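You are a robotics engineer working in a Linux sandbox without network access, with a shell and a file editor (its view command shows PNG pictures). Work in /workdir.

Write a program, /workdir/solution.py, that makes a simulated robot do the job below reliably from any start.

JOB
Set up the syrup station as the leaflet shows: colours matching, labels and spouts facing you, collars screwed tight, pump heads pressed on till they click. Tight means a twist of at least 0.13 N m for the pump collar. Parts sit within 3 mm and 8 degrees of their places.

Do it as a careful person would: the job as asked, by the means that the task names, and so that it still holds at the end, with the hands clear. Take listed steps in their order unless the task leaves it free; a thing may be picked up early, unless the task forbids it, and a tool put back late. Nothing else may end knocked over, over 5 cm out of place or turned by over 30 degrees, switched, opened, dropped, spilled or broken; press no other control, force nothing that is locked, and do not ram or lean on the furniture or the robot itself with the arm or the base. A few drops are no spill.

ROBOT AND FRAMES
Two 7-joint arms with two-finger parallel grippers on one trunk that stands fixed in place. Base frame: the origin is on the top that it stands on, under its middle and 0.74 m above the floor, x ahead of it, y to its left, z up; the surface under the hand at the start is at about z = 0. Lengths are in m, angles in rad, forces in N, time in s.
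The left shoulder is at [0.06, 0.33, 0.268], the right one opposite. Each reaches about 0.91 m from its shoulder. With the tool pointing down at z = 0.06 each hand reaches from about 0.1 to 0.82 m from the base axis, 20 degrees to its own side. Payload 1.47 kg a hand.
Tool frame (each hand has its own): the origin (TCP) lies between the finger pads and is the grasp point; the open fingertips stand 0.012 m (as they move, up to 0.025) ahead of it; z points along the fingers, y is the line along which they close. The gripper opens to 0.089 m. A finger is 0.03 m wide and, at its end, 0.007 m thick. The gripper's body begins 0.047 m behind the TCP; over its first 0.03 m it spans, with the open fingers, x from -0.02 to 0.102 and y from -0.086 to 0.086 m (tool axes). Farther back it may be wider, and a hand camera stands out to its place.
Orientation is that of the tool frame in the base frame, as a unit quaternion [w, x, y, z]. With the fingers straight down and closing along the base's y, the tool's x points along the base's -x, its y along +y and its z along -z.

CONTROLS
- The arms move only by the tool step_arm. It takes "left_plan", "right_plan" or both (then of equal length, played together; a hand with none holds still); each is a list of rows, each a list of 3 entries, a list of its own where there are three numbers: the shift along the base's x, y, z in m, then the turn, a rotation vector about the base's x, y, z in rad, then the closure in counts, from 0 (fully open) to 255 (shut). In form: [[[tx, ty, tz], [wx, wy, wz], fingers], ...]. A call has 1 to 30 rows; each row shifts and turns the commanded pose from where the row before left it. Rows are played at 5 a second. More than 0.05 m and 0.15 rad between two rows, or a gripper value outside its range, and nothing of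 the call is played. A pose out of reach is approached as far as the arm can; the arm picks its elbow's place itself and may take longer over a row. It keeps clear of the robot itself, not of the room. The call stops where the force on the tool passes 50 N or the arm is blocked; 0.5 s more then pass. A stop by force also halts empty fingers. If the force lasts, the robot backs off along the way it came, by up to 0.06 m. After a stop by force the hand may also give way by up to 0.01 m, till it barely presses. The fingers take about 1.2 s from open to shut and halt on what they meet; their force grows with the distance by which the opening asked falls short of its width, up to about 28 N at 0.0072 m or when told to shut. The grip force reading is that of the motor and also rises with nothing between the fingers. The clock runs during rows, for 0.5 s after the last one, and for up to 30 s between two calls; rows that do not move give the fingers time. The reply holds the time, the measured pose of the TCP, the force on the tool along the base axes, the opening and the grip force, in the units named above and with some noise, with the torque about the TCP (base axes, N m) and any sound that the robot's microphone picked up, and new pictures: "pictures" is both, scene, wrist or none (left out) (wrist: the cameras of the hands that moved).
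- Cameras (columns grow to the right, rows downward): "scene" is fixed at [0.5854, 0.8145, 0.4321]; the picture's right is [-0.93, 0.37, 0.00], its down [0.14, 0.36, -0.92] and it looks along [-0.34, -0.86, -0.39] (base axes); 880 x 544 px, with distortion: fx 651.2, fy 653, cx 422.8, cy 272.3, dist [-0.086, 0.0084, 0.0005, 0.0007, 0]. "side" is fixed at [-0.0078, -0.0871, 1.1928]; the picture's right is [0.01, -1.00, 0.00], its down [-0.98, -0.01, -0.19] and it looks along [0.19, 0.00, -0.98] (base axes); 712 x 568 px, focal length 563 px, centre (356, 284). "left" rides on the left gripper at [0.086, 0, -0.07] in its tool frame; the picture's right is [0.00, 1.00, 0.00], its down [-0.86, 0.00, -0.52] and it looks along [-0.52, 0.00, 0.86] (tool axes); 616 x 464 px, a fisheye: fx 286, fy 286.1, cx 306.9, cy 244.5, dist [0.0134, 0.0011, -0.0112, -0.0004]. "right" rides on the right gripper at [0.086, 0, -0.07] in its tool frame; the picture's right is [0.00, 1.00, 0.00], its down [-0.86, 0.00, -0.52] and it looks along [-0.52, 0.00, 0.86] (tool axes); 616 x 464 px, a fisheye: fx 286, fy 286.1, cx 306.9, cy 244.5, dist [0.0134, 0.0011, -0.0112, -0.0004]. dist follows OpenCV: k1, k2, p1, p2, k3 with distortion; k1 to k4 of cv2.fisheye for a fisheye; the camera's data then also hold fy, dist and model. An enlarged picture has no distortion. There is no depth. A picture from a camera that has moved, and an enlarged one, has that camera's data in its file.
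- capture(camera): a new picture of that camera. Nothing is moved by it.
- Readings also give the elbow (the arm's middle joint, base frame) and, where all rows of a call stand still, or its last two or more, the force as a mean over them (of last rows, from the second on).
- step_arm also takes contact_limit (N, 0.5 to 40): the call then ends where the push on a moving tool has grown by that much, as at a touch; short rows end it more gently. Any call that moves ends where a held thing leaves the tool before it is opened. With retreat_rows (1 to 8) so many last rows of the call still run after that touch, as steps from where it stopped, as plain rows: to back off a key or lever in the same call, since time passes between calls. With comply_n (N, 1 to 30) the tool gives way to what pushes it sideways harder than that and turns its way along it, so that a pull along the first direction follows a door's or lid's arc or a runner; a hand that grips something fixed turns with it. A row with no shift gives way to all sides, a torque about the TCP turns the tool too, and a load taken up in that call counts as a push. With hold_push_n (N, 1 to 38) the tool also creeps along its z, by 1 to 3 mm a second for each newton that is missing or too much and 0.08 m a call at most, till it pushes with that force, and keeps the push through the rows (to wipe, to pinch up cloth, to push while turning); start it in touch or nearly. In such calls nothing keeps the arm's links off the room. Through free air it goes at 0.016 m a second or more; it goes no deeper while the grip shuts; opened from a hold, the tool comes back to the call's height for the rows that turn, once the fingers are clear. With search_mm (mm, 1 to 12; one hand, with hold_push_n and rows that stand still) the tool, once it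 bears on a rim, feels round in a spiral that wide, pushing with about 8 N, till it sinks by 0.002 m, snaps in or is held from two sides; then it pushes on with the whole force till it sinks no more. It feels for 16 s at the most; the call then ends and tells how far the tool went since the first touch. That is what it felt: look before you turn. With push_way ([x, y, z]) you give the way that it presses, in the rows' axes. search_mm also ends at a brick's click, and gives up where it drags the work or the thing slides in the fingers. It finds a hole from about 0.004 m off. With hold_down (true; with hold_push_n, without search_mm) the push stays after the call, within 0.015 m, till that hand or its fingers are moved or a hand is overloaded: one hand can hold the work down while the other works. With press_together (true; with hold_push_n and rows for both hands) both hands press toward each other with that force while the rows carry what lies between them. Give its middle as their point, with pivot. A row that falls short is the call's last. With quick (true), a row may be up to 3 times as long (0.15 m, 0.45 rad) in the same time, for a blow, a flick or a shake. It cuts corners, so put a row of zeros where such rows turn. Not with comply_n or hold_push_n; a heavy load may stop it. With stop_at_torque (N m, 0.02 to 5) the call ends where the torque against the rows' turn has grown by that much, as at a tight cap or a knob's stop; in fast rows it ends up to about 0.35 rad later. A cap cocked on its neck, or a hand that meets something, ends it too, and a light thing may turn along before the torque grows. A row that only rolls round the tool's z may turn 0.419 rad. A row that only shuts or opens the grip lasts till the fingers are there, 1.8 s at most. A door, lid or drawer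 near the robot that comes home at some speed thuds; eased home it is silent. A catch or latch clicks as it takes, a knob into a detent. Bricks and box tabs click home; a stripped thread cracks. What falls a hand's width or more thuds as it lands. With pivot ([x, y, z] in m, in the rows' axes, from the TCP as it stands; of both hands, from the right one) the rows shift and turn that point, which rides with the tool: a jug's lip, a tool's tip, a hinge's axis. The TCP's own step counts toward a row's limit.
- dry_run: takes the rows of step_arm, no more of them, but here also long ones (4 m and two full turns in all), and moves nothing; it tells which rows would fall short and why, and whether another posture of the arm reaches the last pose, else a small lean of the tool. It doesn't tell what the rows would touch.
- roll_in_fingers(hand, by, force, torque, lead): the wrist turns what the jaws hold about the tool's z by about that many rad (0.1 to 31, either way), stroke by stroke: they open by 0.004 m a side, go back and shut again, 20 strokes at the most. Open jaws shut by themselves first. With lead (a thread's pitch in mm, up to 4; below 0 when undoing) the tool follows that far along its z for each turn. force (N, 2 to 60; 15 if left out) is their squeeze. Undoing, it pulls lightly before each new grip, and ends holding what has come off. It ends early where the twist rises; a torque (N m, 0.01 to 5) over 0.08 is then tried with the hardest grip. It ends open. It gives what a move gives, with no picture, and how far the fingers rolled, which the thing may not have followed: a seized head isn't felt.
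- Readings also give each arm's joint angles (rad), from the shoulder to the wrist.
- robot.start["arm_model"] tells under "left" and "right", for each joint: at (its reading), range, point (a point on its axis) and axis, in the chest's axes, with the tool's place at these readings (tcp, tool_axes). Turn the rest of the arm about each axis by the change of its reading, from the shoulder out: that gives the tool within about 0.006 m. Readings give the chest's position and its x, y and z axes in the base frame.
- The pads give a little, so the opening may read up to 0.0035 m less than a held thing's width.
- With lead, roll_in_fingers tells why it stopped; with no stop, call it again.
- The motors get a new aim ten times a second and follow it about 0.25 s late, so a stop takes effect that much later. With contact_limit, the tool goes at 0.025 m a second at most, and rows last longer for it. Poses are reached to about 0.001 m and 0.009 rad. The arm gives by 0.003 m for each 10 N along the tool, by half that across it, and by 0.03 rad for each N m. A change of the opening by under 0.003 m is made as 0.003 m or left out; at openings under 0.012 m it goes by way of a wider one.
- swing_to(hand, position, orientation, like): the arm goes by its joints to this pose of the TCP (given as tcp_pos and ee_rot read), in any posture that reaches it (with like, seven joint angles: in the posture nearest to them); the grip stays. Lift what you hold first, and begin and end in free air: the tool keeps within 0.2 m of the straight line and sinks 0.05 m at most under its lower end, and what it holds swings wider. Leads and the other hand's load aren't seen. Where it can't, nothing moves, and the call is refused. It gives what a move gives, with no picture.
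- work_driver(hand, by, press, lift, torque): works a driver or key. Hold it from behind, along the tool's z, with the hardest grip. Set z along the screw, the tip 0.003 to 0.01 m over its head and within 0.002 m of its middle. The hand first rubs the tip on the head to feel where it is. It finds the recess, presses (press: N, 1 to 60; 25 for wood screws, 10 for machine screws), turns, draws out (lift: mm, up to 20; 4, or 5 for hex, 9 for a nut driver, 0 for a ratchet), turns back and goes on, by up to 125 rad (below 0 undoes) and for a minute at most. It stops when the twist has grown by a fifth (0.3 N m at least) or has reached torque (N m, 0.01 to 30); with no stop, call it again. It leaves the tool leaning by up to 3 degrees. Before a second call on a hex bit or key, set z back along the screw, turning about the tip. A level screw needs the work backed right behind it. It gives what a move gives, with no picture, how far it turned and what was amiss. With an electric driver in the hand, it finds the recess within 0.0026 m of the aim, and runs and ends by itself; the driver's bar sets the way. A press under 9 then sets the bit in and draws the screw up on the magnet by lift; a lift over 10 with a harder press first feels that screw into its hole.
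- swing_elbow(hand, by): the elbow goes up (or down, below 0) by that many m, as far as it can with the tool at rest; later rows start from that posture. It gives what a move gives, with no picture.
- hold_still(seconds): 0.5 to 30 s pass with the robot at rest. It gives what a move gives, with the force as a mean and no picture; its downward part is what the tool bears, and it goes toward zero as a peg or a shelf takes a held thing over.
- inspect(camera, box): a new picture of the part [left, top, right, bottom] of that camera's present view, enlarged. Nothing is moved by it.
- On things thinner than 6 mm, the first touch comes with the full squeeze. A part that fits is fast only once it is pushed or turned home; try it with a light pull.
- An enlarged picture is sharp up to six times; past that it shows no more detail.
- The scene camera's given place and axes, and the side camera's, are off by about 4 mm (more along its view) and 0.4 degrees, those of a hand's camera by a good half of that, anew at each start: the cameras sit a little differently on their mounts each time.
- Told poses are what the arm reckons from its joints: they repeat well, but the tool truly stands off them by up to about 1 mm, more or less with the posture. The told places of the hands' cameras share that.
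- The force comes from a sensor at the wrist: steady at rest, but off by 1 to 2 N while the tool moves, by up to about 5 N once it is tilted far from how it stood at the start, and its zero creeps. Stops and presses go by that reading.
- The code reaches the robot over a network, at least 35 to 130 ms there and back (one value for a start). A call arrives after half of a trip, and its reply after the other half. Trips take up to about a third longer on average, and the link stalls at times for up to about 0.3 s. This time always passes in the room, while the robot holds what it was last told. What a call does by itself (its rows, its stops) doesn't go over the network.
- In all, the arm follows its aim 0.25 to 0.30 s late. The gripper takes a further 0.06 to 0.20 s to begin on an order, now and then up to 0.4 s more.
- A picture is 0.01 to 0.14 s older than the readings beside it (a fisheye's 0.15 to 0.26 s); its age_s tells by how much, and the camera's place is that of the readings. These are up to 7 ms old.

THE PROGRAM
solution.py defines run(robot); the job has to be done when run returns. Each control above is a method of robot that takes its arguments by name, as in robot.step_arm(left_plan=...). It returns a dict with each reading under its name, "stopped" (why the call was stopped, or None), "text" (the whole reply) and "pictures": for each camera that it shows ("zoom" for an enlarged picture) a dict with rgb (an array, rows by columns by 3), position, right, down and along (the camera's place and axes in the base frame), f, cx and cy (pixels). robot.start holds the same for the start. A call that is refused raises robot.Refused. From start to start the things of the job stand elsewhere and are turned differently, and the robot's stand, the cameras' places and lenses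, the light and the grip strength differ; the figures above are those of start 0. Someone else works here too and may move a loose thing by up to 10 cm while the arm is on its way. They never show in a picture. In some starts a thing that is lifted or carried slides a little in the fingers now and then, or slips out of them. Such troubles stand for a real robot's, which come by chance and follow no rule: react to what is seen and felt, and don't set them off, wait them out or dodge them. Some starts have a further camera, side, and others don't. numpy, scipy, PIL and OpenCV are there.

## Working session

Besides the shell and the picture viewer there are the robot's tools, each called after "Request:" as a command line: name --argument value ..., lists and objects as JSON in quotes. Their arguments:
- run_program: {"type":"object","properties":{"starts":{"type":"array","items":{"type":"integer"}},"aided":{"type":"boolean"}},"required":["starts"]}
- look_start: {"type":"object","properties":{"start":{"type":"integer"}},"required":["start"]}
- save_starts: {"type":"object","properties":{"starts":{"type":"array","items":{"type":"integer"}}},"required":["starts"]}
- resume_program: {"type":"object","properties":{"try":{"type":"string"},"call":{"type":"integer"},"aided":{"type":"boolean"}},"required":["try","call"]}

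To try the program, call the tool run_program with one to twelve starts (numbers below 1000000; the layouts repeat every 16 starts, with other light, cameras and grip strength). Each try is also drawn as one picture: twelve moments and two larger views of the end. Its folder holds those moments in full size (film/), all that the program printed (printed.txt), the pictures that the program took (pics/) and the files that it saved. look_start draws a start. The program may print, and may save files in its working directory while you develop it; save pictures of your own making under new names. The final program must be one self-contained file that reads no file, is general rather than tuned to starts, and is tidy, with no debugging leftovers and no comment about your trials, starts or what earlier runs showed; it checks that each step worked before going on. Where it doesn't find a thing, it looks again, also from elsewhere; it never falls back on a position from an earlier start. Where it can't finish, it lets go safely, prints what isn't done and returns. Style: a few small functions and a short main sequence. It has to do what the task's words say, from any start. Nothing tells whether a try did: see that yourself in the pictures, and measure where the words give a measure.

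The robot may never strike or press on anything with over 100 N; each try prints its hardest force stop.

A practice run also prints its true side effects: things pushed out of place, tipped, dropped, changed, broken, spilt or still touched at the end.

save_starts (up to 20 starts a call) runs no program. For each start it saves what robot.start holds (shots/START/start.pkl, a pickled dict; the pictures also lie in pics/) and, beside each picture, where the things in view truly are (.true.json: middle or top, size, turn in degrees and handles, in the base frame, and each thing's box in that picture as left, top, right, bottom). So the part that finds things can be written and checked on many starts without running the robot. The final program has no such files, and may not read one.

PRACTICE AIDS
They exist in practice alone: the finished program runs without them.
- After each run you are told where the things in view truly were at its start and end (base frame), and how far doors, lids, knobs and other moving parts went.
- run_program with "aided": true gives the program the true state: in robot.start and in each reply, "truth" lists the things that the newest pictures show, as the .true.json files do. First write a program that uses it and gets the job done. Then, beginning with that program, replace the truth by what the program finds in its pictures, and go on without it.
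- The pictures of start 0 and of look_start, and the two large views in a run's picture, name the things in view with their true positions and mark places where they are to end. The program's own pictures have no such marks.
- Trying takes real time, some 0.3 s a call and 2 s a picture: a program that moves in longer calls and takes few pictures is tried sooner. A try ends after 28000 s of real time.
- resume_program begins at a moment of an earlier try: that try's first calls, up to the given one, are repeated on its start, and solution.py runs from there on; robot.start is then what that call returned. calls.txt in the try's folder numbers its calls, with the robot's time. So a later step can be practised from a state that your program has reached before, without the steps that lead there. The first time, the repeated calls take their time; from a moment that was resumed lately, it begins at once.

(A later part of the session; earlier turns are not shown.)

```bash
. /workdir/dev/env; cd /workdir; cat src/3_things.py src/4_view.py
```

```text
# ---------------------------------------------------------------- the things of the job

COLOURS = ("red", "green", "yellow")
POCKETS = [pose(0.0353, y, 0.010) for y in (0.088, 0, -0.088)]
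RECESS = pose(-0.044, 0, 0.010)
HOLDERS = [pose(0.0655, y, 0.100) for y in (0.075, 0, -0.075)]
SHAPES = {
    "rack": [block(78, 140, 0, 16), Solid((-8, -140, 0), (78, 140, 42))],
    "stand": [block(87.5, 110, 0, 10), Solid((47, -110, 10), (84, 110, 100))]
    + [cylinder(3, 10, 19, pose(-0.031, y)) for y in (-0.075, 0, 0.075)],
    "leaflet": [block(1, 210, 8, 306, at=pose(-0.101, pitch=0.524)),
                Solid((-50, -210, 0), (97, 210, 85)), Solid((2, -210, 0), (70, 210, 175))],
    "pan": [block(26, 120, 0, 2)] + [block(1.4, 120, 0, 15.7, at=pose(x)) for x in (-0.0245, 0.0245)]
    + [block(26, 1.4, 0, 15.7, at=pose(y=y)) for y in (-0.1185, 0.1185)],
    "grate": [block(22, 116, 15, 20)] + [block(2, 116, 0, 20, at=pose(x)) for x in (-0.02, 0.02)],
    "bottle": [block(28, 28, 0, 103.5, 8, profile=[(0, 2), (2.5, 0), (86, 0), (92, 2), (103.5, 14.5)]), cylinder(13.3, 103.5, 122)],
    "pump": [cylinder(13.5, 0, 4), cylinder(9, 4, 18), cylinder(6.2, 18, 29), cylinder(4.5, 29, 39, bevel=1.3),
             cylinder(8.3, -39, 0), cylinder(3, -88, -39)],
    "collar": [cylinder(17.75, 0, 17, bevel=2.2)],
    "head": [cylinder(14, 14, 27, bevel=2), cylinder(7.5, 0, 14), cylinder(3.5, 12, 48, pose(z=0.0198, pitch=-np.pi / 2)),
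             cylinder(3.5, 0, 12.5, pose(-0.048, 0, 0.0198, pitch=-2.39))],
}
OUTLINED = {"rack": 2, "stand": 2, "leaflet": 1, "pan": 0, "grate": 0, "bottle": 1, "pump": 6, "collar": 1, "head": 4}
UPSIDE_DOWN = pose(z=0.027, roll=np.pi)  # a head that lies on its top
HOLE = np.diag([1.0, -1, 1, 1])  # turns a rim inside out
RIMS = {
    "rack": [block(29.1, 29.1, 0, 32, at=pocket) for pocket in POCKETS] + [block(27, 121.6, 0, 6, at=RECESS), SHAPES["rack"][1]],
    "pan": [block(25.8, 119.8, 0, 15.7, 3)],
    "grate": [block(22, 116, 0, 20)] + [block(18, 4, 0, 20, at=pose(y=y) @ HOLE) for y in (-0.106, -0.092, 0.092, 0.106)],
    "bottle": [cylinder(13.5, 0, 122), cylinder(9.2, 0, 122)] * 2,  # the lip counts double: the glass has faint edges
    "pump": SHAPES["pump"][:4],
    "collar": [cylinder(9.7, 0, 17)],
    "head": [cylinder(12, 0, 27), cylinder(7.5, -1, 0, pose(roll=np.pi)), cylinder(4.5, -1, 0, pose(roll=np.pi))],
}
ROUND, TRAYS = ("pump", "collar"), ("pan", "grate")
SYMMETRY = {"pan": 2, "grate": 2, "bottle": 4, "pump": 12, "collar": 12}
TONES = {"rack": "wood", "stand": "wood", "leaflet": "white", "pan": "cool", "grate": "cool", "pump": "white", "collar": "dark"}


class Thing:
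    """A thing of the job. A part belongs at the pose seat in the frame of its base."""

    def __init__(self, kind, base=None, seat=None, colour=None):
        self.kind, self.base, self.seat, self.colour = kind, base, seat, colour
        self.tone = colour or TONES[kind]
        self.pose, self.found, self.placed, self.done, self.setbacks = None, False, False, False, 0
        self.faces = []  # while a bottle's label is not known: the turns of the faces that may bear it

    def __str__(self):
        return f"{self.colour} {self.kind}" if self.colour else self.kind

    def solids(self):
        return [] if self.pose is None else [solid.moved(self.pose) for solid in SHAPES[self.kind]]

    def skin(self):
        return apply(self.pose, skin_of(self.kind))

    def goal(self):
        return self.base.pose @ self.seat

    def bases(self):
        return [self.base, *self.base.bases()] if self.base else []

    def landmark(self):
        """The thing that is measured to tell where this one is: for a tray in its place, the rack."""
        return self.bases()[-1] if self.placed and self.kind in TRAYS else self

    def is_seat(self, T):
        """Whether the pose T lies at the part's place, however it is turned."""
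        offset = T[:3, 3] - self.goal()[:3, 3] if self.base and self.base.found else np.ones(3)
        return norm(offset[:2]) < 0.0045 and abs(offset[2]) < 0.012

    def sits(self):
        """Whether the part is in its place and turned as it should be."""
        askew = min(abs(heading(inverse(self.goal() @ turn) @ self.pose)) for turn in turns(self.kind))
        return self.placed and (askew < 0.1 or self.kind in ROUND)


@cache
def skin_of(kind):
    return np.vstack([solid.skin() for solid in SHAPES[kind]])


def turns(kind):
    """The turns about its upright axis that leave a part the same."""
    count = 1 if kind == "bottle" else SYMMETRY.get(kind, 1)
    return [pose(yaw=yaw) for yaw in np.arange(count) * 2 * np.pi / count]


# ---------------------------------------------------------------- pictures

def camera_pose(picture):
    T = np.eye(4)
    T[:3] = np.array([picture[key] for key in ("right", "down", "along", "position")]).T
    return T


class View:
    """A picture of a hand's camera, the camera's pose, and the solids that block its sight."""

    def __init__(self, picture, camera, blinds, mount=None):
        self.picture, self.camera, self.blinds = picture, camera, blinds
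        self.mount = camera if mount is None else mount
        self.eye = camera[:3, 3]
        self.size = np.array(picture["rgb"].shape[1::-1])

    def project(self, points):
        lens, local = self.picture, (points - self.eye) @ self.camera[:3, :3]
        if lens.get("model") == "fisheye":
            reach = np.hypot(local[..., :1], local[..., 1:2]) + 1e-9
            angle = np.arctan2(reach, local[..., 2:])
            flat = local[..., :2] / reach * angle * np.polyval([*lens["dist"][::-1], 1], np.minimum(angle, 1.2) ** 2)
        else:
            flat = local[..., :2] / np.maximum(local[..., 2:], 1e-3)
        return flat * [lens["f"], lens.get("fy", lens["f"])] + [lens["cx"], lens["cy"]]

    def shows(self, points, others=()):
        """Which points lie inside the picture with nothing known in front of them."""
        pixels, rays = self.project(points), (points - self.eye) / norm(points - self.eye, axis=-1, keepdims=True)
        seen = ((pixels > 3) & (pixels < self.size - 3)).all(-1) & (rays @ self.mount[:3, 2] > 0.52)
        for solid in [*self.blinds, *others]:
            centre = solid.frame[:3, 3] - self.eye
            near = seen & ((rays @ centre) ** 2 > centre @ centre - solid.half @ solid.half)
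            if near.any():
                seen[near] = ~solid.hides(points[near], self.eye)
        return seen

    @cached_property
    def rgb(self):
        return cv2.GaussianBlur(self.picture["rgb"].astype(np.float32), (0, 0), 0.8)

    @cache
    def tone(self, name):
        """How much each pixel looks like this tone; 0.3 and more above the surroundings is a clear likeness."""
        red, green, blue = np.moveaxis(np.log(self.rgb + 8), 2, 0)
        warm, sallow = red - green - 0.18, green - blue - 0.19
        if name == "cool":
            return 2 * np.clip(blue - red, -0.6, 0)
        tones = {"red": warm - sallow, "green": np.minimum(-warm, sallow - warm), "yellow": sallow - 2 * np.abs(warm)}
        coloured = np.clip(np.max(list(tones.values()), 0) - 0.15, 0, 0.3)
        if name == "wood":
            return np.clip(2.5 * (warm + sallow), 0, 0.7) * (1 - coloured / 0.3)
        if name == "dark":
            return -np.maximum(red, green) - 2 * coloured
        return 1.5 * blue - 0.5 * red if name == "white" else np.clip(tones[name] - 0.1, 0, 0.6)


def sample(image, pixels):
    return cv2.remap(image, (pixels - 0.5).astype(np.float32), None, cv2.INTER_LINEAR, borderMode=cv2.BORDER_REPLICATE)


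def spots(view, thing, others):
    """Poses on the table at which the picture has this thing's tone and shape, with their contrast, the best first."""
    solids = SHAPES[thing.kind]
    size, height = norm(skin_of(thing.kind)[:, :2], axis=1).max(), skin_of(thing.kind)[:, 2].max()
    cell = np.clip(size / 20, 0.003, 0.01)
    square = lambda half: np.stack(np.meshgrid(*[cell * np.arange(-int(half / cell), int(half / cell) + 1)] * 2, 0), -1)[:, :, 0]
    table, patch = square(0.5) + view.eye * [1, 1, 0], square(size + 5 * cell)
    layers = {}
    for level in (0.1 * height, 0.8 * height):
        points = table + [0, 0, level]
        seen = view.shows(points, others) & (norm(table - view.eye, axis=2) < 0.66 + size)
        layers[level] = np.float32(np.dstack([seen * sample(view.tone(thing.tone), view.project(points)), seen]))
    yaws, contrasts = np.arange(0, 2 * np.pi / SYMMETRY.get(thing.kind, 1) - 0.1, 0.2), []
    for yaw in yaws:
        gaps = {level: gap(apply(pose(z=level, yaw=-yaw), patch), solids) / cell for level in layers}
        means = []
        for low, high in ((-np.inf, 0.3), (1, 4)):
            kernels = {level: np.float32((low < gaps[level]) & (gaps[level] < high)) for level in layers}
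            sums = sum(cv2.filter2D(layers[level], -1, kernels[level], borderType=cv2.BORDER_CONSTANT) for level in layers)
            shown = sums[..., 1] / sum(kernel.sum() for kernel in kernels.values())
            means.append((sums[..., 0] / (sums[..., 1] + 1e-3), shown))
        (inside, shown), (around, shown_around) = means
        contrasts.append((inside - around) * (shown > 0.6) * (shown_around > 0.35) * np.sqrt(np.abs(shown)))
    best, turn = np.max(contrasts, 0), np.argmax(contrasts, 0)
    peaks = np.argwhere((best == maximum_filter(best, int(size / cell) + 5)) & (best > 0.05))
    return sorted(((best[i, j], pose(*table[i, j], yaws[turn[i, j]])) for i, j in peaks), key=lambda spot: -spot[0])


def trace(polygon, eye, spacing):
    """Points round a closed polygon, evenly spaced as seen from the eye, and its direction at each."""
    sides, rays = np.roll(polygon, -1, 0) - polygon, polygon - eye
    lengths = norm(np.cross(sides, rays), axis=1) / norm(rays, axis=1) + 1e-12
    stops = np.arange(spacing / 2, lengths.sum(), spacing)
    side = np.searchsorted(np.cumsum(lengths), stops)
    ways = sides[side] / lengths[side, None]
    return polygon[side] + ways * (stops - np.cumsum(lengths)[side] + lengths[side])[:, None], ways


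def outline(view, kind, T, others):
    """Points on the lines that a thing at pose T shows, their pixels and normals, and how much each counts without the tone."""
    solids = [solid.moved(T) for solid in SHAPES[kind]]
    spacing = max(norm(solids[0].half) / 30, 0.001)
    flatten = lambda points: (local := (points - view.eye) @ view.camera[:3, :3])[:, :2] / np.maximum(local[:, 2:], 0.01)
    clouds = [solid.corners() for solid in solids[:OUTLINED[kind]]]
    hulls = [ConvexHull(flatten(cloud), qhull_options="QJ") for cloud in clouds]
    lines = []
    for cloud, hull in zip(clouds, hulls):
        points, ways = trace(cloud[hull.vertices], view.eye, spacing)
        free = view.shows(points, solids[OUTLINED[kind]:] if kind == "bottle" else ())
        for other in hulls:
            free &= other is hull or (np.c_[flatten(points), free] @ other.equations.T).max(1) > -1e-4
        lines.append((points[free], ways[free], np.full(free.sum(), float(kind == "pump"))))
    for rim in RIMS.get(kind, ()):
        points, ways = trace(rim.moved(T).ring(*rim.profile[-1])[::-1], view.eye, spacing)
        free = view.shows(points + 0.001 * (T @ rim.at)[:3, 2], solids)
        lines.append((points[free], ways[free], np.full(free.sum(), np.inf if hulls else 0.4)))
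    points, ways, credit = (np.concatenate(column) for column in zip(*lines))
    seen = view.shows(points, others)
    pixels = view.project(points[seen])
    normals = (view.project((points + 1e-4 * ways)[seen]) - pixels)[:, ::-1] * [1, -1]
    return apply(inverse(T), points[seen]), pixels, normals / (norm(normals, axis=1, keepdims=True) + 1e-12), credit[seen]


def edge_strength(view, tone, pixels, normals, credit, span):
    """How clear an edge, with the tone on its inner side, lies at each half pixel across the outline."""
    probes = pixels[:, None] + np.arange(-span - 3, span + 3.1, 0.5)[:, None] * normals[:, None]
    rgb, tone = sample(view.rgb, probes), sample(view.tone(tone), probes)
    change = norm(rgb[:, 8:-4] - rgb[:, 4:-8], axis=2) / (norm(rgb[:, 8:-4] + rgb[:, 4:-8], axis=2) / 2 + 20)
    return np.sqrt(change) * np.clip(credit[:, None] + (tone[:, :-12] - tone[:, 12:]) / 0.25, 0, 1)


def search(strength, slopes, scale):
    """The step that brings the most points onto edges, by rounds of ever closer random guesses."""
    random, middle = np.random.default_rng(0), strength.shape[1] // 2
    steps = np.zeros((1, len(slopes)))
    for size in np.geomspace(1, 0.04, 6):
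        steps = random.choice(steps, 1500) + scale * size * random.normal(size=(1500, len(slopes)))
        blurred = gaussian_filter(np.clip(strength - 0.15, 0, 0.25), (0, 1 + size * middle / 12))
        score = blurred[np.arange(len(blurred)), np.clip(middle + 2 * steps @ slopes, 0, 2 * middle).round().astype(int)].mean(1)
        steps = steps[np.argsort(0.004 * (steps ** 2).sum(1) - score / (score.max() + 1e-9))[:30]]
    return steps[0]


def nearest_edges(strength):
    """The offset (pixels) of the edge that each point most likely belongs to, and how clear that edge is."""
    offsets, rows = (np.arange(strength.shape[1]) - strength.shape[1] // 2) / 2, np.arange(len(strength))
    peaks = (strength >= maximum_filter(strength, (1, 5))) * strength
    best = (peaks * np.exp(-(offsets / offsets[-1]) ** 2))[:, 1:-1].argmax(1) + 1
    before, at, after = (strength[rows, best + k] for k in (-1, 0, 1))
    shift = np.clip((after - before) / (2 * at - before - after + 1e-6), -1, 1) / 4
    return offsets[best] + shift, np.clip((peaks[rows, best] - 0.15) / 0.15, 0, 1)


def fit(views, thing, start, freedom, others=(), pivot=None, slop=np.zeros(6)):
    """Moves a thing from its start pose till its outline lies on the pictures' edges.

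    freedom is the scatter of its pose along and about the pivot's axes, slop that of the camera on its mount.
    Gives the pose, the share of its outline in view that was found, and the correction of the mount.
    """
    pivot = pose(*start[:3, 3]) if pivot is None else pivot
    scatter, state = np.r_[freedom, slop], np.zeros(12)
    near = max(1.0, 0.0007 * views[0].picture["f"] / norm(start[:3, 3] - views[0].eye))

    def posed(state, view):
        shift = view.mount @ inverse(nudge((state * scatter)[6:])) @ inverse(view.mount)
        return shift @ pivot @ nudge((state * scatter)[:6]) @ inverse(pivot) @ start

    def across(view):
        points, pixels, normals, credit = outline(view, thing.kind, posed(state, view), others)
        moved = np.array([view.project(apply(posed(state + 1e-3 * unit, view), points)) for unit in np.eye(12)])
        return pixels, normals, credit, ((moved - pixels) * normals).sum(2) / 1e-3

    for scale, tolerance in ((1, 0), (0.25, 0), (0, 1.5 * near), (0, near), (0, 0.7 * near)):
        lines = [across(view) for view in views]
        slopes = np.hstack([line[3] for line in lines])
        if slopes.shape[1] < 12:
            return start, 0.0, np.eye(4)
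        span = np.ceil(3 * scale * norm(slopes, axis=0).max() + 2 * tolerance + 1)
        strength = np.vstack([edge_strength(view, thing.tone, *line[:3], span) for view, line in zip(views, lines) if len(line[0])])
        if scale:
            state += search(strength, slopes, scale)
            continue
        (offsets, clear), step = nearest_edges(strength), np.zeros(12)
        for _ in range(4):
            weights = clear / (1 + ((offsets - step @ slopes) / tolerance) ** 2) ** 2 / tolerance ** 2 / 4
            step = np.linalg.solve(slopes * weights @ slopes.T + np.eye(12), slopes * weights @ offsets - state)
        state += step
    share = np.mean(clear * (np.abs(offsets - step @ slopes) < near))
    return pivot @ nudge((state * scatter)[:6]) @ inverse(pivot) @ start, share, nudge((state * scatter)[6:])
```

```bash
. /workdir/dev/env; cd /workdir; cat src/5_scene.py src/6_finding.py
```

```text
# ---------------------------------------------------------------- the room and the ways through it

TABLE = block(2000, 2000, -200, 0)
WALLS = [Solid((430, -2000, 0), (900, 2000, 2000)), Solid((-1400, -2000, 0), (-900, 2000, 2000)),
         Solid((-2000, 870, 0), (900, 1400, 2000)), Solid((-2000, -1400, 0), (900, -870, 2000))]
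WORK_AREA = Solid((-370, -600, -1000), (330, 600, 1000))
VIEW_HEIGHT = 0.36


class Scene:
    """What is known of the room: the two arms and the things of the job."""

    def __init__(self, robot):
        self.robot = robot
        self.arms = [Arm(robot, side) for side in SHOULDERS]
        self.rack, self.stand, self.leaflet = Thing("rack"), Thing("stand"), Thing("leaflet")
        pan = Thing("pan", self.rack, RECESS)
        grate = Thing("grate", pan, pose(z=0.004))
        bottles = [Thing("bottle", self.rack, pocket, colour) for pocket, colour in zip(POCKETS, COLOURS)]
        self.pumps = [Thing("pump", bottle, pose(z=0.122)) for bottle in bottles]
        collars = [Thing("collar", pump, pose(z=-0.011)) for pump in self.pumps]
        heads = [Thing("head", pump, pose(z=0.0275), colour) for pump, colour in zip(self.pumps, COLOURS)]
        self.steps = [[pan], [grate], bottles, self.pumps, collars, heads]
        self.things = [self.rack, self.stand, self.leaflet, *bottles, grate, pan, *self.pumps, *heads, *collars]
        self.active = min(self.arms, key=lambda arm: abs(arm.tool[1, 3]))
        self.tried, self.parked = [], {}

    def other(self, arm):
        return self.arms[arm is self.arms[0]]

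    def holder(self, thing):
        return next((arm for arm in self.arms if arm.load is thing), None)

    def update(self, thing, T):
        """Notes where a thing is. What stands in it goes along."""
        shift = None if thing.pose is None else T @ inverse(thing.pose)
        thing.pose, thing.found = T, True
        for rider in self.things:
            if rider.base is thing and rider.placed:
                self.update(rider, shift @ rider.pose)
        if thing is self.rack and shift is None:
            self.parked = {self.other(arm): arm.body(berths(self, arm)[0]) for arm in self.arms}
        if thing is self.stand:
            for pump, holder in zip(self.pumps, HOLDERS):
                if shift is None or pump.found and not pump.placed and not self.holder(pump):
                    self.update(pump, T @ holder if shift is None else shift @ pump.pose)

    def solids(self, but=()):
        return [solid for thing in self.things if thing.found and thing not in but for solid in thing.solids()]

    def cover(self, thing=None):
        """The solids that may hide a thing."""
        return [solid for solid in self.solids([thing]) if solid.frame[2, 3] > 0.006]

    def fixtures(self):
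        """The table, the robot's trunk, and the bounds that the arms keep within: narrow ones till the rack is found."""
        frames = [pose(0.2, y) for y in (-0.25, 0.25)] if self.rack.pose is None else [self.rack.pose]
        return [TABLE, *BARRED, *MAST, *PLUGS, *(wall.moved(frame) for frame in frames for wall in WALLS)]

    def partner(self, arm):
        """The solids of the other arm as it stands."""
        return self.other(arm).body(self.other(arm).joints)

    def free_height(self):
        """The height above which nothing on the table is in the way, apart from the leaflet."""
        tops = [thing.skin()[:, 2].max() for thing in self.things if thing.placed]
        return max([0.14, *tops]) + 0.025


def outer_skin(arm):
    """Points on the hand and on what it holds, in the tool frame."""
    held = [apply(arm.grasp, skin_of(arm.load.kind))] if arm.load else []
    return np.vstack([hand_skin(round(arm.width, 3))] + held)


def waypoints(arm, goal, count=500):
    """Postures to pass through on the way to the goal: raised, drawn in and rolled by chance, with the load upright."""
    random = np.random.default_rng(0)
    seeds = arm.joints + np.clip(random.uniform(-0.4, 1.4, (count, 1)), 0, 1) * (goal - arm.joints)
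    seeds[::2, 6] = random.uniform(-2.6, 2.6, count // 2)
    tools = arm.forward(seeds)[0]
    if arm.load:
        lean = np.cross((tools @ arm.grasp)[:, :3, 2], (arm.forward(goal[None])[0][0] @ arm.grasp)[:3, 2])
        tools[:, :3, :3] = Rotation.from_rotvec(lean).as_matrix() @ tools[:, :3, :3]
    reach = tools[:, :2, 3] - SHOULDERS[arm.side]
    radius = 0.17 + 0.6 * random.random((count, 1)) ** 2
    tools[:, :2, 3] -= reach * np.maximum(0, 1 - radius / norm(reach, axis=1, keepdims=True))
    tools[:, 2, 3] = random.uniform(0.22, 0.64, count)
    joints, slack = arm.solve(tools, seeds)
    return joints[slack > 0.1]


def subdivide(start, end, step):
    return np.linspace(start, end, int(np.abs((end - start) * [1, 1, 1, 1, 1, 1, 0.4]).max() / step) + 2)[1:]


def free_postures(scene, arm, goal):
    """A test of which rows of joint angles keep clear of everything, as far as the ends of the way do, and spill nothing."""
    floor = block(2000, 2000, 0, 1000 * scene.free_height() - 25 if scene.leaflet.found else 270)
    obstacles, skin = [floor, *scene.fixtures(), *scene.solids([arm.load]), *scene.partner(arm)], outer_skin(arm)[::3]
    here, there = arm.gaps(np.array([arm.joints, goal]), skin, obstacles)
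    there[1:] = np.maximum(there[1:], 0.005)
    margins = np.minimum(np.minimum(here, there), 0.025) - 0.005
    upright = lambda joints: (arm.forward(joints)[0] @ arm.grasp)[:, 2, 2] > 0.93 if arm.load and arm.load.kind == "bottle" else True
    return lambda joints: (arm.gaps(joints, skin, obstacles) > margins).all(1) & upright(joints)


def routes(arm, goal, free):
    """Lists of joint angles that lead to the goal by free stretches, the shortest first."""
    def passable(start, end):
        samples = subdivide(start, end, 0.04)
        return all(free(part).all() for part in (samples[::-8], samples))

    if not free(goal[None]).all():
        return
    if passable(arm.joints, goal):
        yield [arm.joints, goal]
    stops = waypoints(arm, goal)
    stops = np.vstack([arm.joints, goal, stops[free(stops)]])
    lengths = norm((stops[:, None] - stops) * [3, 3, 1, 3, 1, 1, 1], axis=2) ** 1.3 + 4
    lengths[0, 1] = np.inf
    known = cache(lambda a, b: passable(stops[a], stops[b]))
    for _ in range(600):
        before, way = dijkstra(lengths, indices=0, return_predecessors=True)[1], [1]
        if before[1] < 0:
            return
        while way[0]:
            way.insert(0, before[way[0]])
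        if not (blocked := [edge for edge in pairwise(way) if not known(*edge)]):
            yield stops[way]
        for a, b in blocked or pairwise(way):
            lengths[a, b] = lengths[b, a] = np.inf
            lengths[a] += 0.3
            lengths[:, b] += 0.3


def travel(scene, arm, goal):
    """Takes the arm through free air to these joint angles. Tells whether it found a way."""
    for refusals in range(3):
        way = next(islice(routes(arm, goal, free_postures(scene, arm, goal)), refusals, None), None)
        if way is None:
            break
        with suppress(scene.robot.Refused):
            for joints in np.vstack([subdivide(start, end, 1.3) for start, end in pairwise(way)]):
                arm.swing(joints)
            return True
    return False


def berths(scene, arm):
    """Joint angles that hold the hand high and out of the way, the furthest turned aside first."""
    postures = np.array([[-angle, 0.2, 0, 0.75, 0, 2.2, roll] for angle in np.radians([165, 130, 90, 60, 30, 0, -30])
                         for roll in sorted((1.9, -1.9), key=lambda roll: abs(roll - arm.joints[6]))])
    return postures[arm.gaps(postures, hand_skin(OPEN)[::5], scene.fixtures()).min(1) > 0.025]


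def park(scene, arm):
    if not any(norm(joints - arm.joints) < 0.3 or travel(scene, arm, joints) for joints in berths(scene, arm)):
        raise Failed(f"the {arm.side} arm can't make room")


def take_turn(scene, arm, joints):
    """Parks the other arm and takes this one to these joint angles. Tells whether it found a way."""
    park(scene, scene.other(arm))
    scene.active = arm
    return travel(scene, arm, joints)


# ---------------------------------------------------------------- finding things

FLAT = np.array([0.008, 0.008, 0, 0, 0, 0.08])
# Ways in which a part may sit between the jaws: its tilt, its scatter, and how much better it has to suit the picture.
SLIDES = [(0, [0.0015, 0.001, 0.001, 0.003, 0.006, 0.005], 0), (0, [0.004, 0.001, 0.005, 0.003, 0.006, 0.005], 0.05)] + [
    (tilt, [0.004, 0.001, 0.005, 0.01, 0.08, 0.015], 0.1 + 0.1 * abs(tilt)) for tilt in (0, 0.25, -0.25, 0.5, -0.5)]
MOUNT_SLOP = np.array([0.002, 0.002, 0.004, 0.005, 0.005, 0.005])
SURE = {"pan": 0.6, "grate": 0.62, "bottle": 0.45, "collar": 0.66, "head": 0.6}
PALM = Solid((-29, -54, -150), (25, 54, -47))
FACES = [0, np.pi / 2, np.pi, -np.pi / 2]
LABEL = np.array([[(-0.0285, y, z) for y in np.linspace(-0.015, 0.015, 11)] for z in np.arange(0.02, 0.09, 0.001)])
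CELLS = np.array(list(product(np.arange(-0.14, 0.8, 0.04), np.arange(-0.86, 0.87, 0.04), [0.02])))


def photograph(scene, arm):
    arm.settle()
    picture = scene.robot.capture(camera=arm.side)["pictures"][arm.side]
    hand = [solid.grown(1.5) for solid in hand_solids(arm.width)[:7]] + [PALM]
    blinds = [solid.moved(arm.tool) for solid in hand] + arm.links(arm.joints)[:-7] + scene.partner(arm)
    return View(picture, camera_pose(picture) @ arm.mount_error, MAST + COLUMNS + blinds)


def enlarge(scene, arm, view, thing, T):
    """The part of the view round a thing at pose T, enlarged where that helps."""
    pixels = np.clip(view.project(apply(T, skin_of(thing.kind))), 0, view.size)
    middle, half = (pixels.min(0) + pixels.max(0)) / 2, max(0.55 * np.ptp(pixels, axis=0).max() + 14, 45)
    if half > 190:
        return view
    box = np.clip(np.r_[middle - half, middle + half], 0, np.tile(view.size, 2)).astype(int)
    picture = scene.robot.inspect(camera=arm.side, box=box.tolist())["pictures"]["zoom"]
    return View(picture, view.camera @ inverse(camera_pose(view.picture)) @ camera_pose(picture), view.blinds, view.camera)


def rests(scene, thing, T):
    """The ways in which a thing may be resting near the pose T: turned another way, or upside down."""
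    if thing.placed or thing.kind in ("pump", "leaflet") or thing.is_seat(T):
        return [T]
    board = scene.stand.solids()[:1] if thing.kind in ("collar", "head") else []
    flat = pose(*T[:2, 3], 0.01 if board and gap(T[:3, 3] * [1, 1, 0], board) < 0.003 else 0, heading(T))
    if thing.base is None:
        return [flat, flat @ pose(yaw=np.pi)]
    if thing.kind == "bottle":
        return [flat @ pose(yaw=yaw) for yaw in (0, np.pi / 6, -np.pi / 6)]
    return [flat, flat @ UPSIDE_DOWN] if thing.kind == "head" else [flat]


def match(scene, view, thing, T, freedom=FLAT):
    """The pose near T at which a resting thing suits the picture best, and the share of its outline found there."""
    fits = [fit([view], thing, start, freedom, scene.cover(thing))[:2] for start in rests(scene, thing, T)]
    return max(fits, key=lambda result: result[1])


def locate(scene, arm, view, thing, T, freedom=FLAT):
    """Measures a thing near the pose T in an enlarged picture. Tells whether it is there."""
    T, share = match(scene, enlarge(scene, arm, view, thing, T), thing, T, freedom)
    if there := share > SURE.get(thing.kind, 0.5) * (0.8 if thing.found else 1):
        scene.update(thing, T)
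    return there


def guesses(scene, view, thing):
    """Poses that are worth a closer look for a missing thing."""
    if thing is scene.leaflet:
        wide = np.array([0.03, 0.04, 0, 0, 0, 0.1])
        return [match(scene, view, thing, scene.rack.pose @ pose(0.29, y), wide)[0] for y in (0, -0.09, 0.09)]
    seat = [thing.goal()] if thing.setbacks and thing.base.found else []
    if thing.kind == "pump":
        return seat + [scene.stand.pose @ holder for holder in HOLDERS if scene.stand.found]
    poses = [T for _, T in spots(view, thing, scene.cover(thing))]
    return seat + [T for T in poses if thing is scene.rack or gap(T[:3, 3], [WORK_AREA.moved(scene.rack.pose)]) < 0][:4]


def readable(scene, view, bottle):
    """The turns of those faces of a bottle, not yet ruled out, that the view shows well."""
    faces = {turn: bottle.pose @ pose(yaw=turn) for turn in bottle.faces}
    return [turn for turn, face in faces.items()
            if -(ray := view.eye - apply(face, LABEL[40])[5]) @ face[:3, 0] > 0.27 * norm(ray)
            and view.shows(apply(face, LABEL[15::10, ::2]), scene.cover(bottle)).mean() > 0.85]


def label_contrast(view, face):
    """How much whiter the label's two bands are on a bottle's face than the colour below and between them."""
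    rows = np.median(sample(view.tone("white"), view.project(apply(face, LABEL))), axis=1)
    return max(min(np.median(rows[k + 10:k + 24]), np.median(rows[k + 43:k + 54]))
               - max(rows[k:k + 5].mean(), np.median(rows[k + 28:k + 39])) for k in range(16))


def read_label(scene, arm, view, bottle):
    """Rules out the faces that show no label. Once its face is known, the bottle's frame is turned to it."""
    shown = readable(scene, view, bottle)
    view = enlarge(scene, arm, view, bottle, bottle.pose) if shown else view
    contrasts = {turn: label_contrast(view, bottle.pose @ pose(yaw=turn)) for turn in shown}
    if max(contrasts.values(), default=0) > 0.25:
        bottle.faces = [max(contrasts, key=contrasts.get)]
    bottle.faces = [turn for turn in bottle.faces if contrasts.get(turn, 1) > 0.12]
    bottle.found = bool(bottle.faces)
    if len(bottle.faces) == 1:
        bottle.pose = bottle.pose @ pose(yaw=bottle.faces.pop())


def scan(scene, arm, view, things):
    """Searches one picture for those of the things that are missing, and for the bottles' labels."""
    for thing in things:
        for guess in guesses(scene, view, thing) if not thing.found and (scene.rack.found or thing is scene.rack) else ():
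            T, share = match(scene, view, thing, guess)
            skin, cover = apply(T, skin_of(thing.kind)), scene.cover(thing)
            free = thing.kind == "pump" or thing.is_seat(T) or gap(skin, MAST + cover).min() > -0.004
            if share > 0.4 and free and view.shows(skin, cover).mean() > 0.5 and locate(scene, arm, view, thing, T):
                thing.faces, thing.placed = FACES[:4 * (thing.kind == "bottle")], thing.is_seat(thing.pose)
                break
        if thing.found and thing.faces:
            read_label(scene, arm, view, thing)


@cache
def viewpoints(arm):
    """Joint angles from which this hand can look over the table, and the views that it would have."""
    tools = np.array([downward(x, y, VIEW_HEIGHT, yaw) for x, y, yaw in product(
        np.arange(-0.1, 0.6, 0.12), np.arange(-0.66, 0.67, 0.12), np.arange(8) * np.pi / 4)])
    joints, slack = arm.solve(tools, arm.posture(tools, 0))
    blinds = [MAST + COLUMNS + [solid.moved(tool) for solid in hand_solids(OPEN)[:-2]] + arm.links(angles)[:-7]
              for tool, angles in zip(tools[slack > 0.25], joints[slack > 0.25])]
    return joints[slack > 0.25], [View(arm.lens, tool @ arm.mount, blind) for tool, blind in zip(tools[slack > 0.25], blinds)]


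def choose_view(scene, arms, worth):
    """Takes one of the arms to the viewpoint whose view is worth most."""
    options = []
    for arm in arms:
        joints, views = viewpoints(arm)
        room = arm.gaps(joints, outer_skin(arm)[::5], scene.fixtures() + scene.solids([arm.load]) + scene.parked.get(arm, [])).min(1)
        options += [(worth(view) * (1 if arm is scene.active else 0.7), arm, angles)
                    for angles, view, free in zip(joints, views, room > 0.04) if free]
    options.sort(key=lambda option: -option[0])
    if not any(take_turn(scene, arm, angles) for _, arm, angles in options[:12]):
        raise Failed("there is no way to a place to look from")


def sought(scene, things):
    """How much each cell of the table is worth looking at for these things: most where they were last seen."""
    weights = np.zeros(len(CELLS))
    area = WORK_AREA.moved(scene.rack.pose) if scene.rack.found else block(200, 400, -1000, 1000, at=pose(0.3))
    for thing in things:
        if not thing.found:
            near = scene.rack.pose @ pose(0.29) if thing is scene.leaflet and scene.rack.found else thing.pose
            weights += 0.002 + (0 if near is None else 0.02 * (norm(CELLS[:, :2] - near[:2, 3], axis=1) < 0.15))
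    return weights * (area.distance(CELLS) < 0)


def find(scene, things):
    """Looks from one place after another till the things are found and the bottles' labels known."""
    interest = np.ones(len(CELLS))
    for _ in range(16):
        if all(thing.found and not thing.faces for thing in things):
            return
        view = photograph(scene, scene.active)
        scan(scene, scene.active, view, things)
        cover, bottles = scene.cover(), [thing for thing in things if thing.found and thing.faces]
        covered = lambda view: view.shows(CELLS, cover) * np.clip(3.5 - 5 * norm(CELLS - view.eye, axis=1), 0, 1)
        interest *= 1 - 0.85 * covered(view)
        weights = interest * sought(scene, things)
        if bottles or weights.any():
            choose_view(scene, scene.arms, lambda view: covered(view) @ weights + sum(
                len(readable(scene, view, bottle)) / len(bottle.faces) * (0.8 - norm(bottle.pose[:3, 3] - view.eye))
                for bottle in bottles))
    missing = [str(thing) for thing in things if not thing.found or thing.faces]
    for thing in things:  # one thing may have been taken for another
        thing.found &= thing.placed or thing.base is None or bool(scene.holder(thing))
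    raise Failed("not found: " + ", ".join(missing))


def calibrate(scene, arm):
    """Measures how a hand's camera sits on its mount, from pictures of the rack taken from three sides."""
    rack, views = scene.rack, []
    for count in range(6):
        choose_view(scene, [arm], lambda view: 3 + view.shows(rack.skin()[::9]).mean() - norm(view.eye - rack.pose[:3, 3]) - sum(
            0.5 * max(view.mount[:3, 0] @ earlier.mount[:3, 0] + 0.3, 0) for earlier in views))
        wide = photograph(scene, arm)
        views.append(enlarge(scene, arm, wide, rack, rack.pose))
        scan(scene, arm, wide, [scene.leaflet, scene.stand])
        T, share, error = fit(views[-3:], rack, rack.pose, FLAT, scene.cover(rack), slop=MOUNT_SLOP)
        if count >= 2 and share > 0.6:
            arm.mount_error = error
            return scene.update(rack, T)
    raise Failed(f"the {arm.side} camera can't be set by the rack")


def review(scene, arm, view):
    """Checks that the loose things round the hand are still where they were."""
    for thing in scene.things:
        loose = thing.found and not thing.placed and thing is not arm.load and thing.kind not in ("pump", "leaflet")
        if loose and norm(thing.skin()[:, :2] - arm.tool[:2, 3], axis=1).min() < 0.15:
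            if view.shows(thing.skin(), scene.cover(thing)).mean() > 0.6:
                thing.found = (fit([view], thing, thing.pose, FLAT / 3, scene.cover(thing))[1] > 0.5
                               or locate(scene, arm, view, thing, thing.pose))
    if missing := [str(thing) for thing in scene.things if not thing.found]:
        raise Failed("no longer in its place: " + ", ".join(missing))


def measure_load(scene, arm, view):
    """Measures how the held part sits between the jaws: as it was last seen, as it was taken, or slid from there."""
    thing, pads = arm.load, pose(z=fingertip(arm.width) - 0.006)
    view, best, best_share = enlarge(scene, arm, view, thing, thing.pose), None, 0.35
    ways = [(pads @ pose(pitch=tilt) @ inverse(pads) @ arm.first_grasp, *rest) for tilt, *rest in SLIDES]
    for grasp, scatter, handicap in ways + [(arm.grasp, SLIDES[0][1], 0.04)]:
        if best_share + handicap < 1:
            scatter = np.multiply(scatter, [1, 1, 1, 1, 1, 8 if thing.kind == "head" else 1])
            T, share, _ = fit([view], thing, arm.tool @ grasp, scatter, scene.cover(thing), arm.tool @ pads)
            if share - handicap > best_share:
                best, best_share = T, share - handicap
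    if best is None:
        raise Failed(f"the {thing} can't be made out between the jaws")
    thing.pose, arm.grasp = best, inverse(arm.tool) @ best
```

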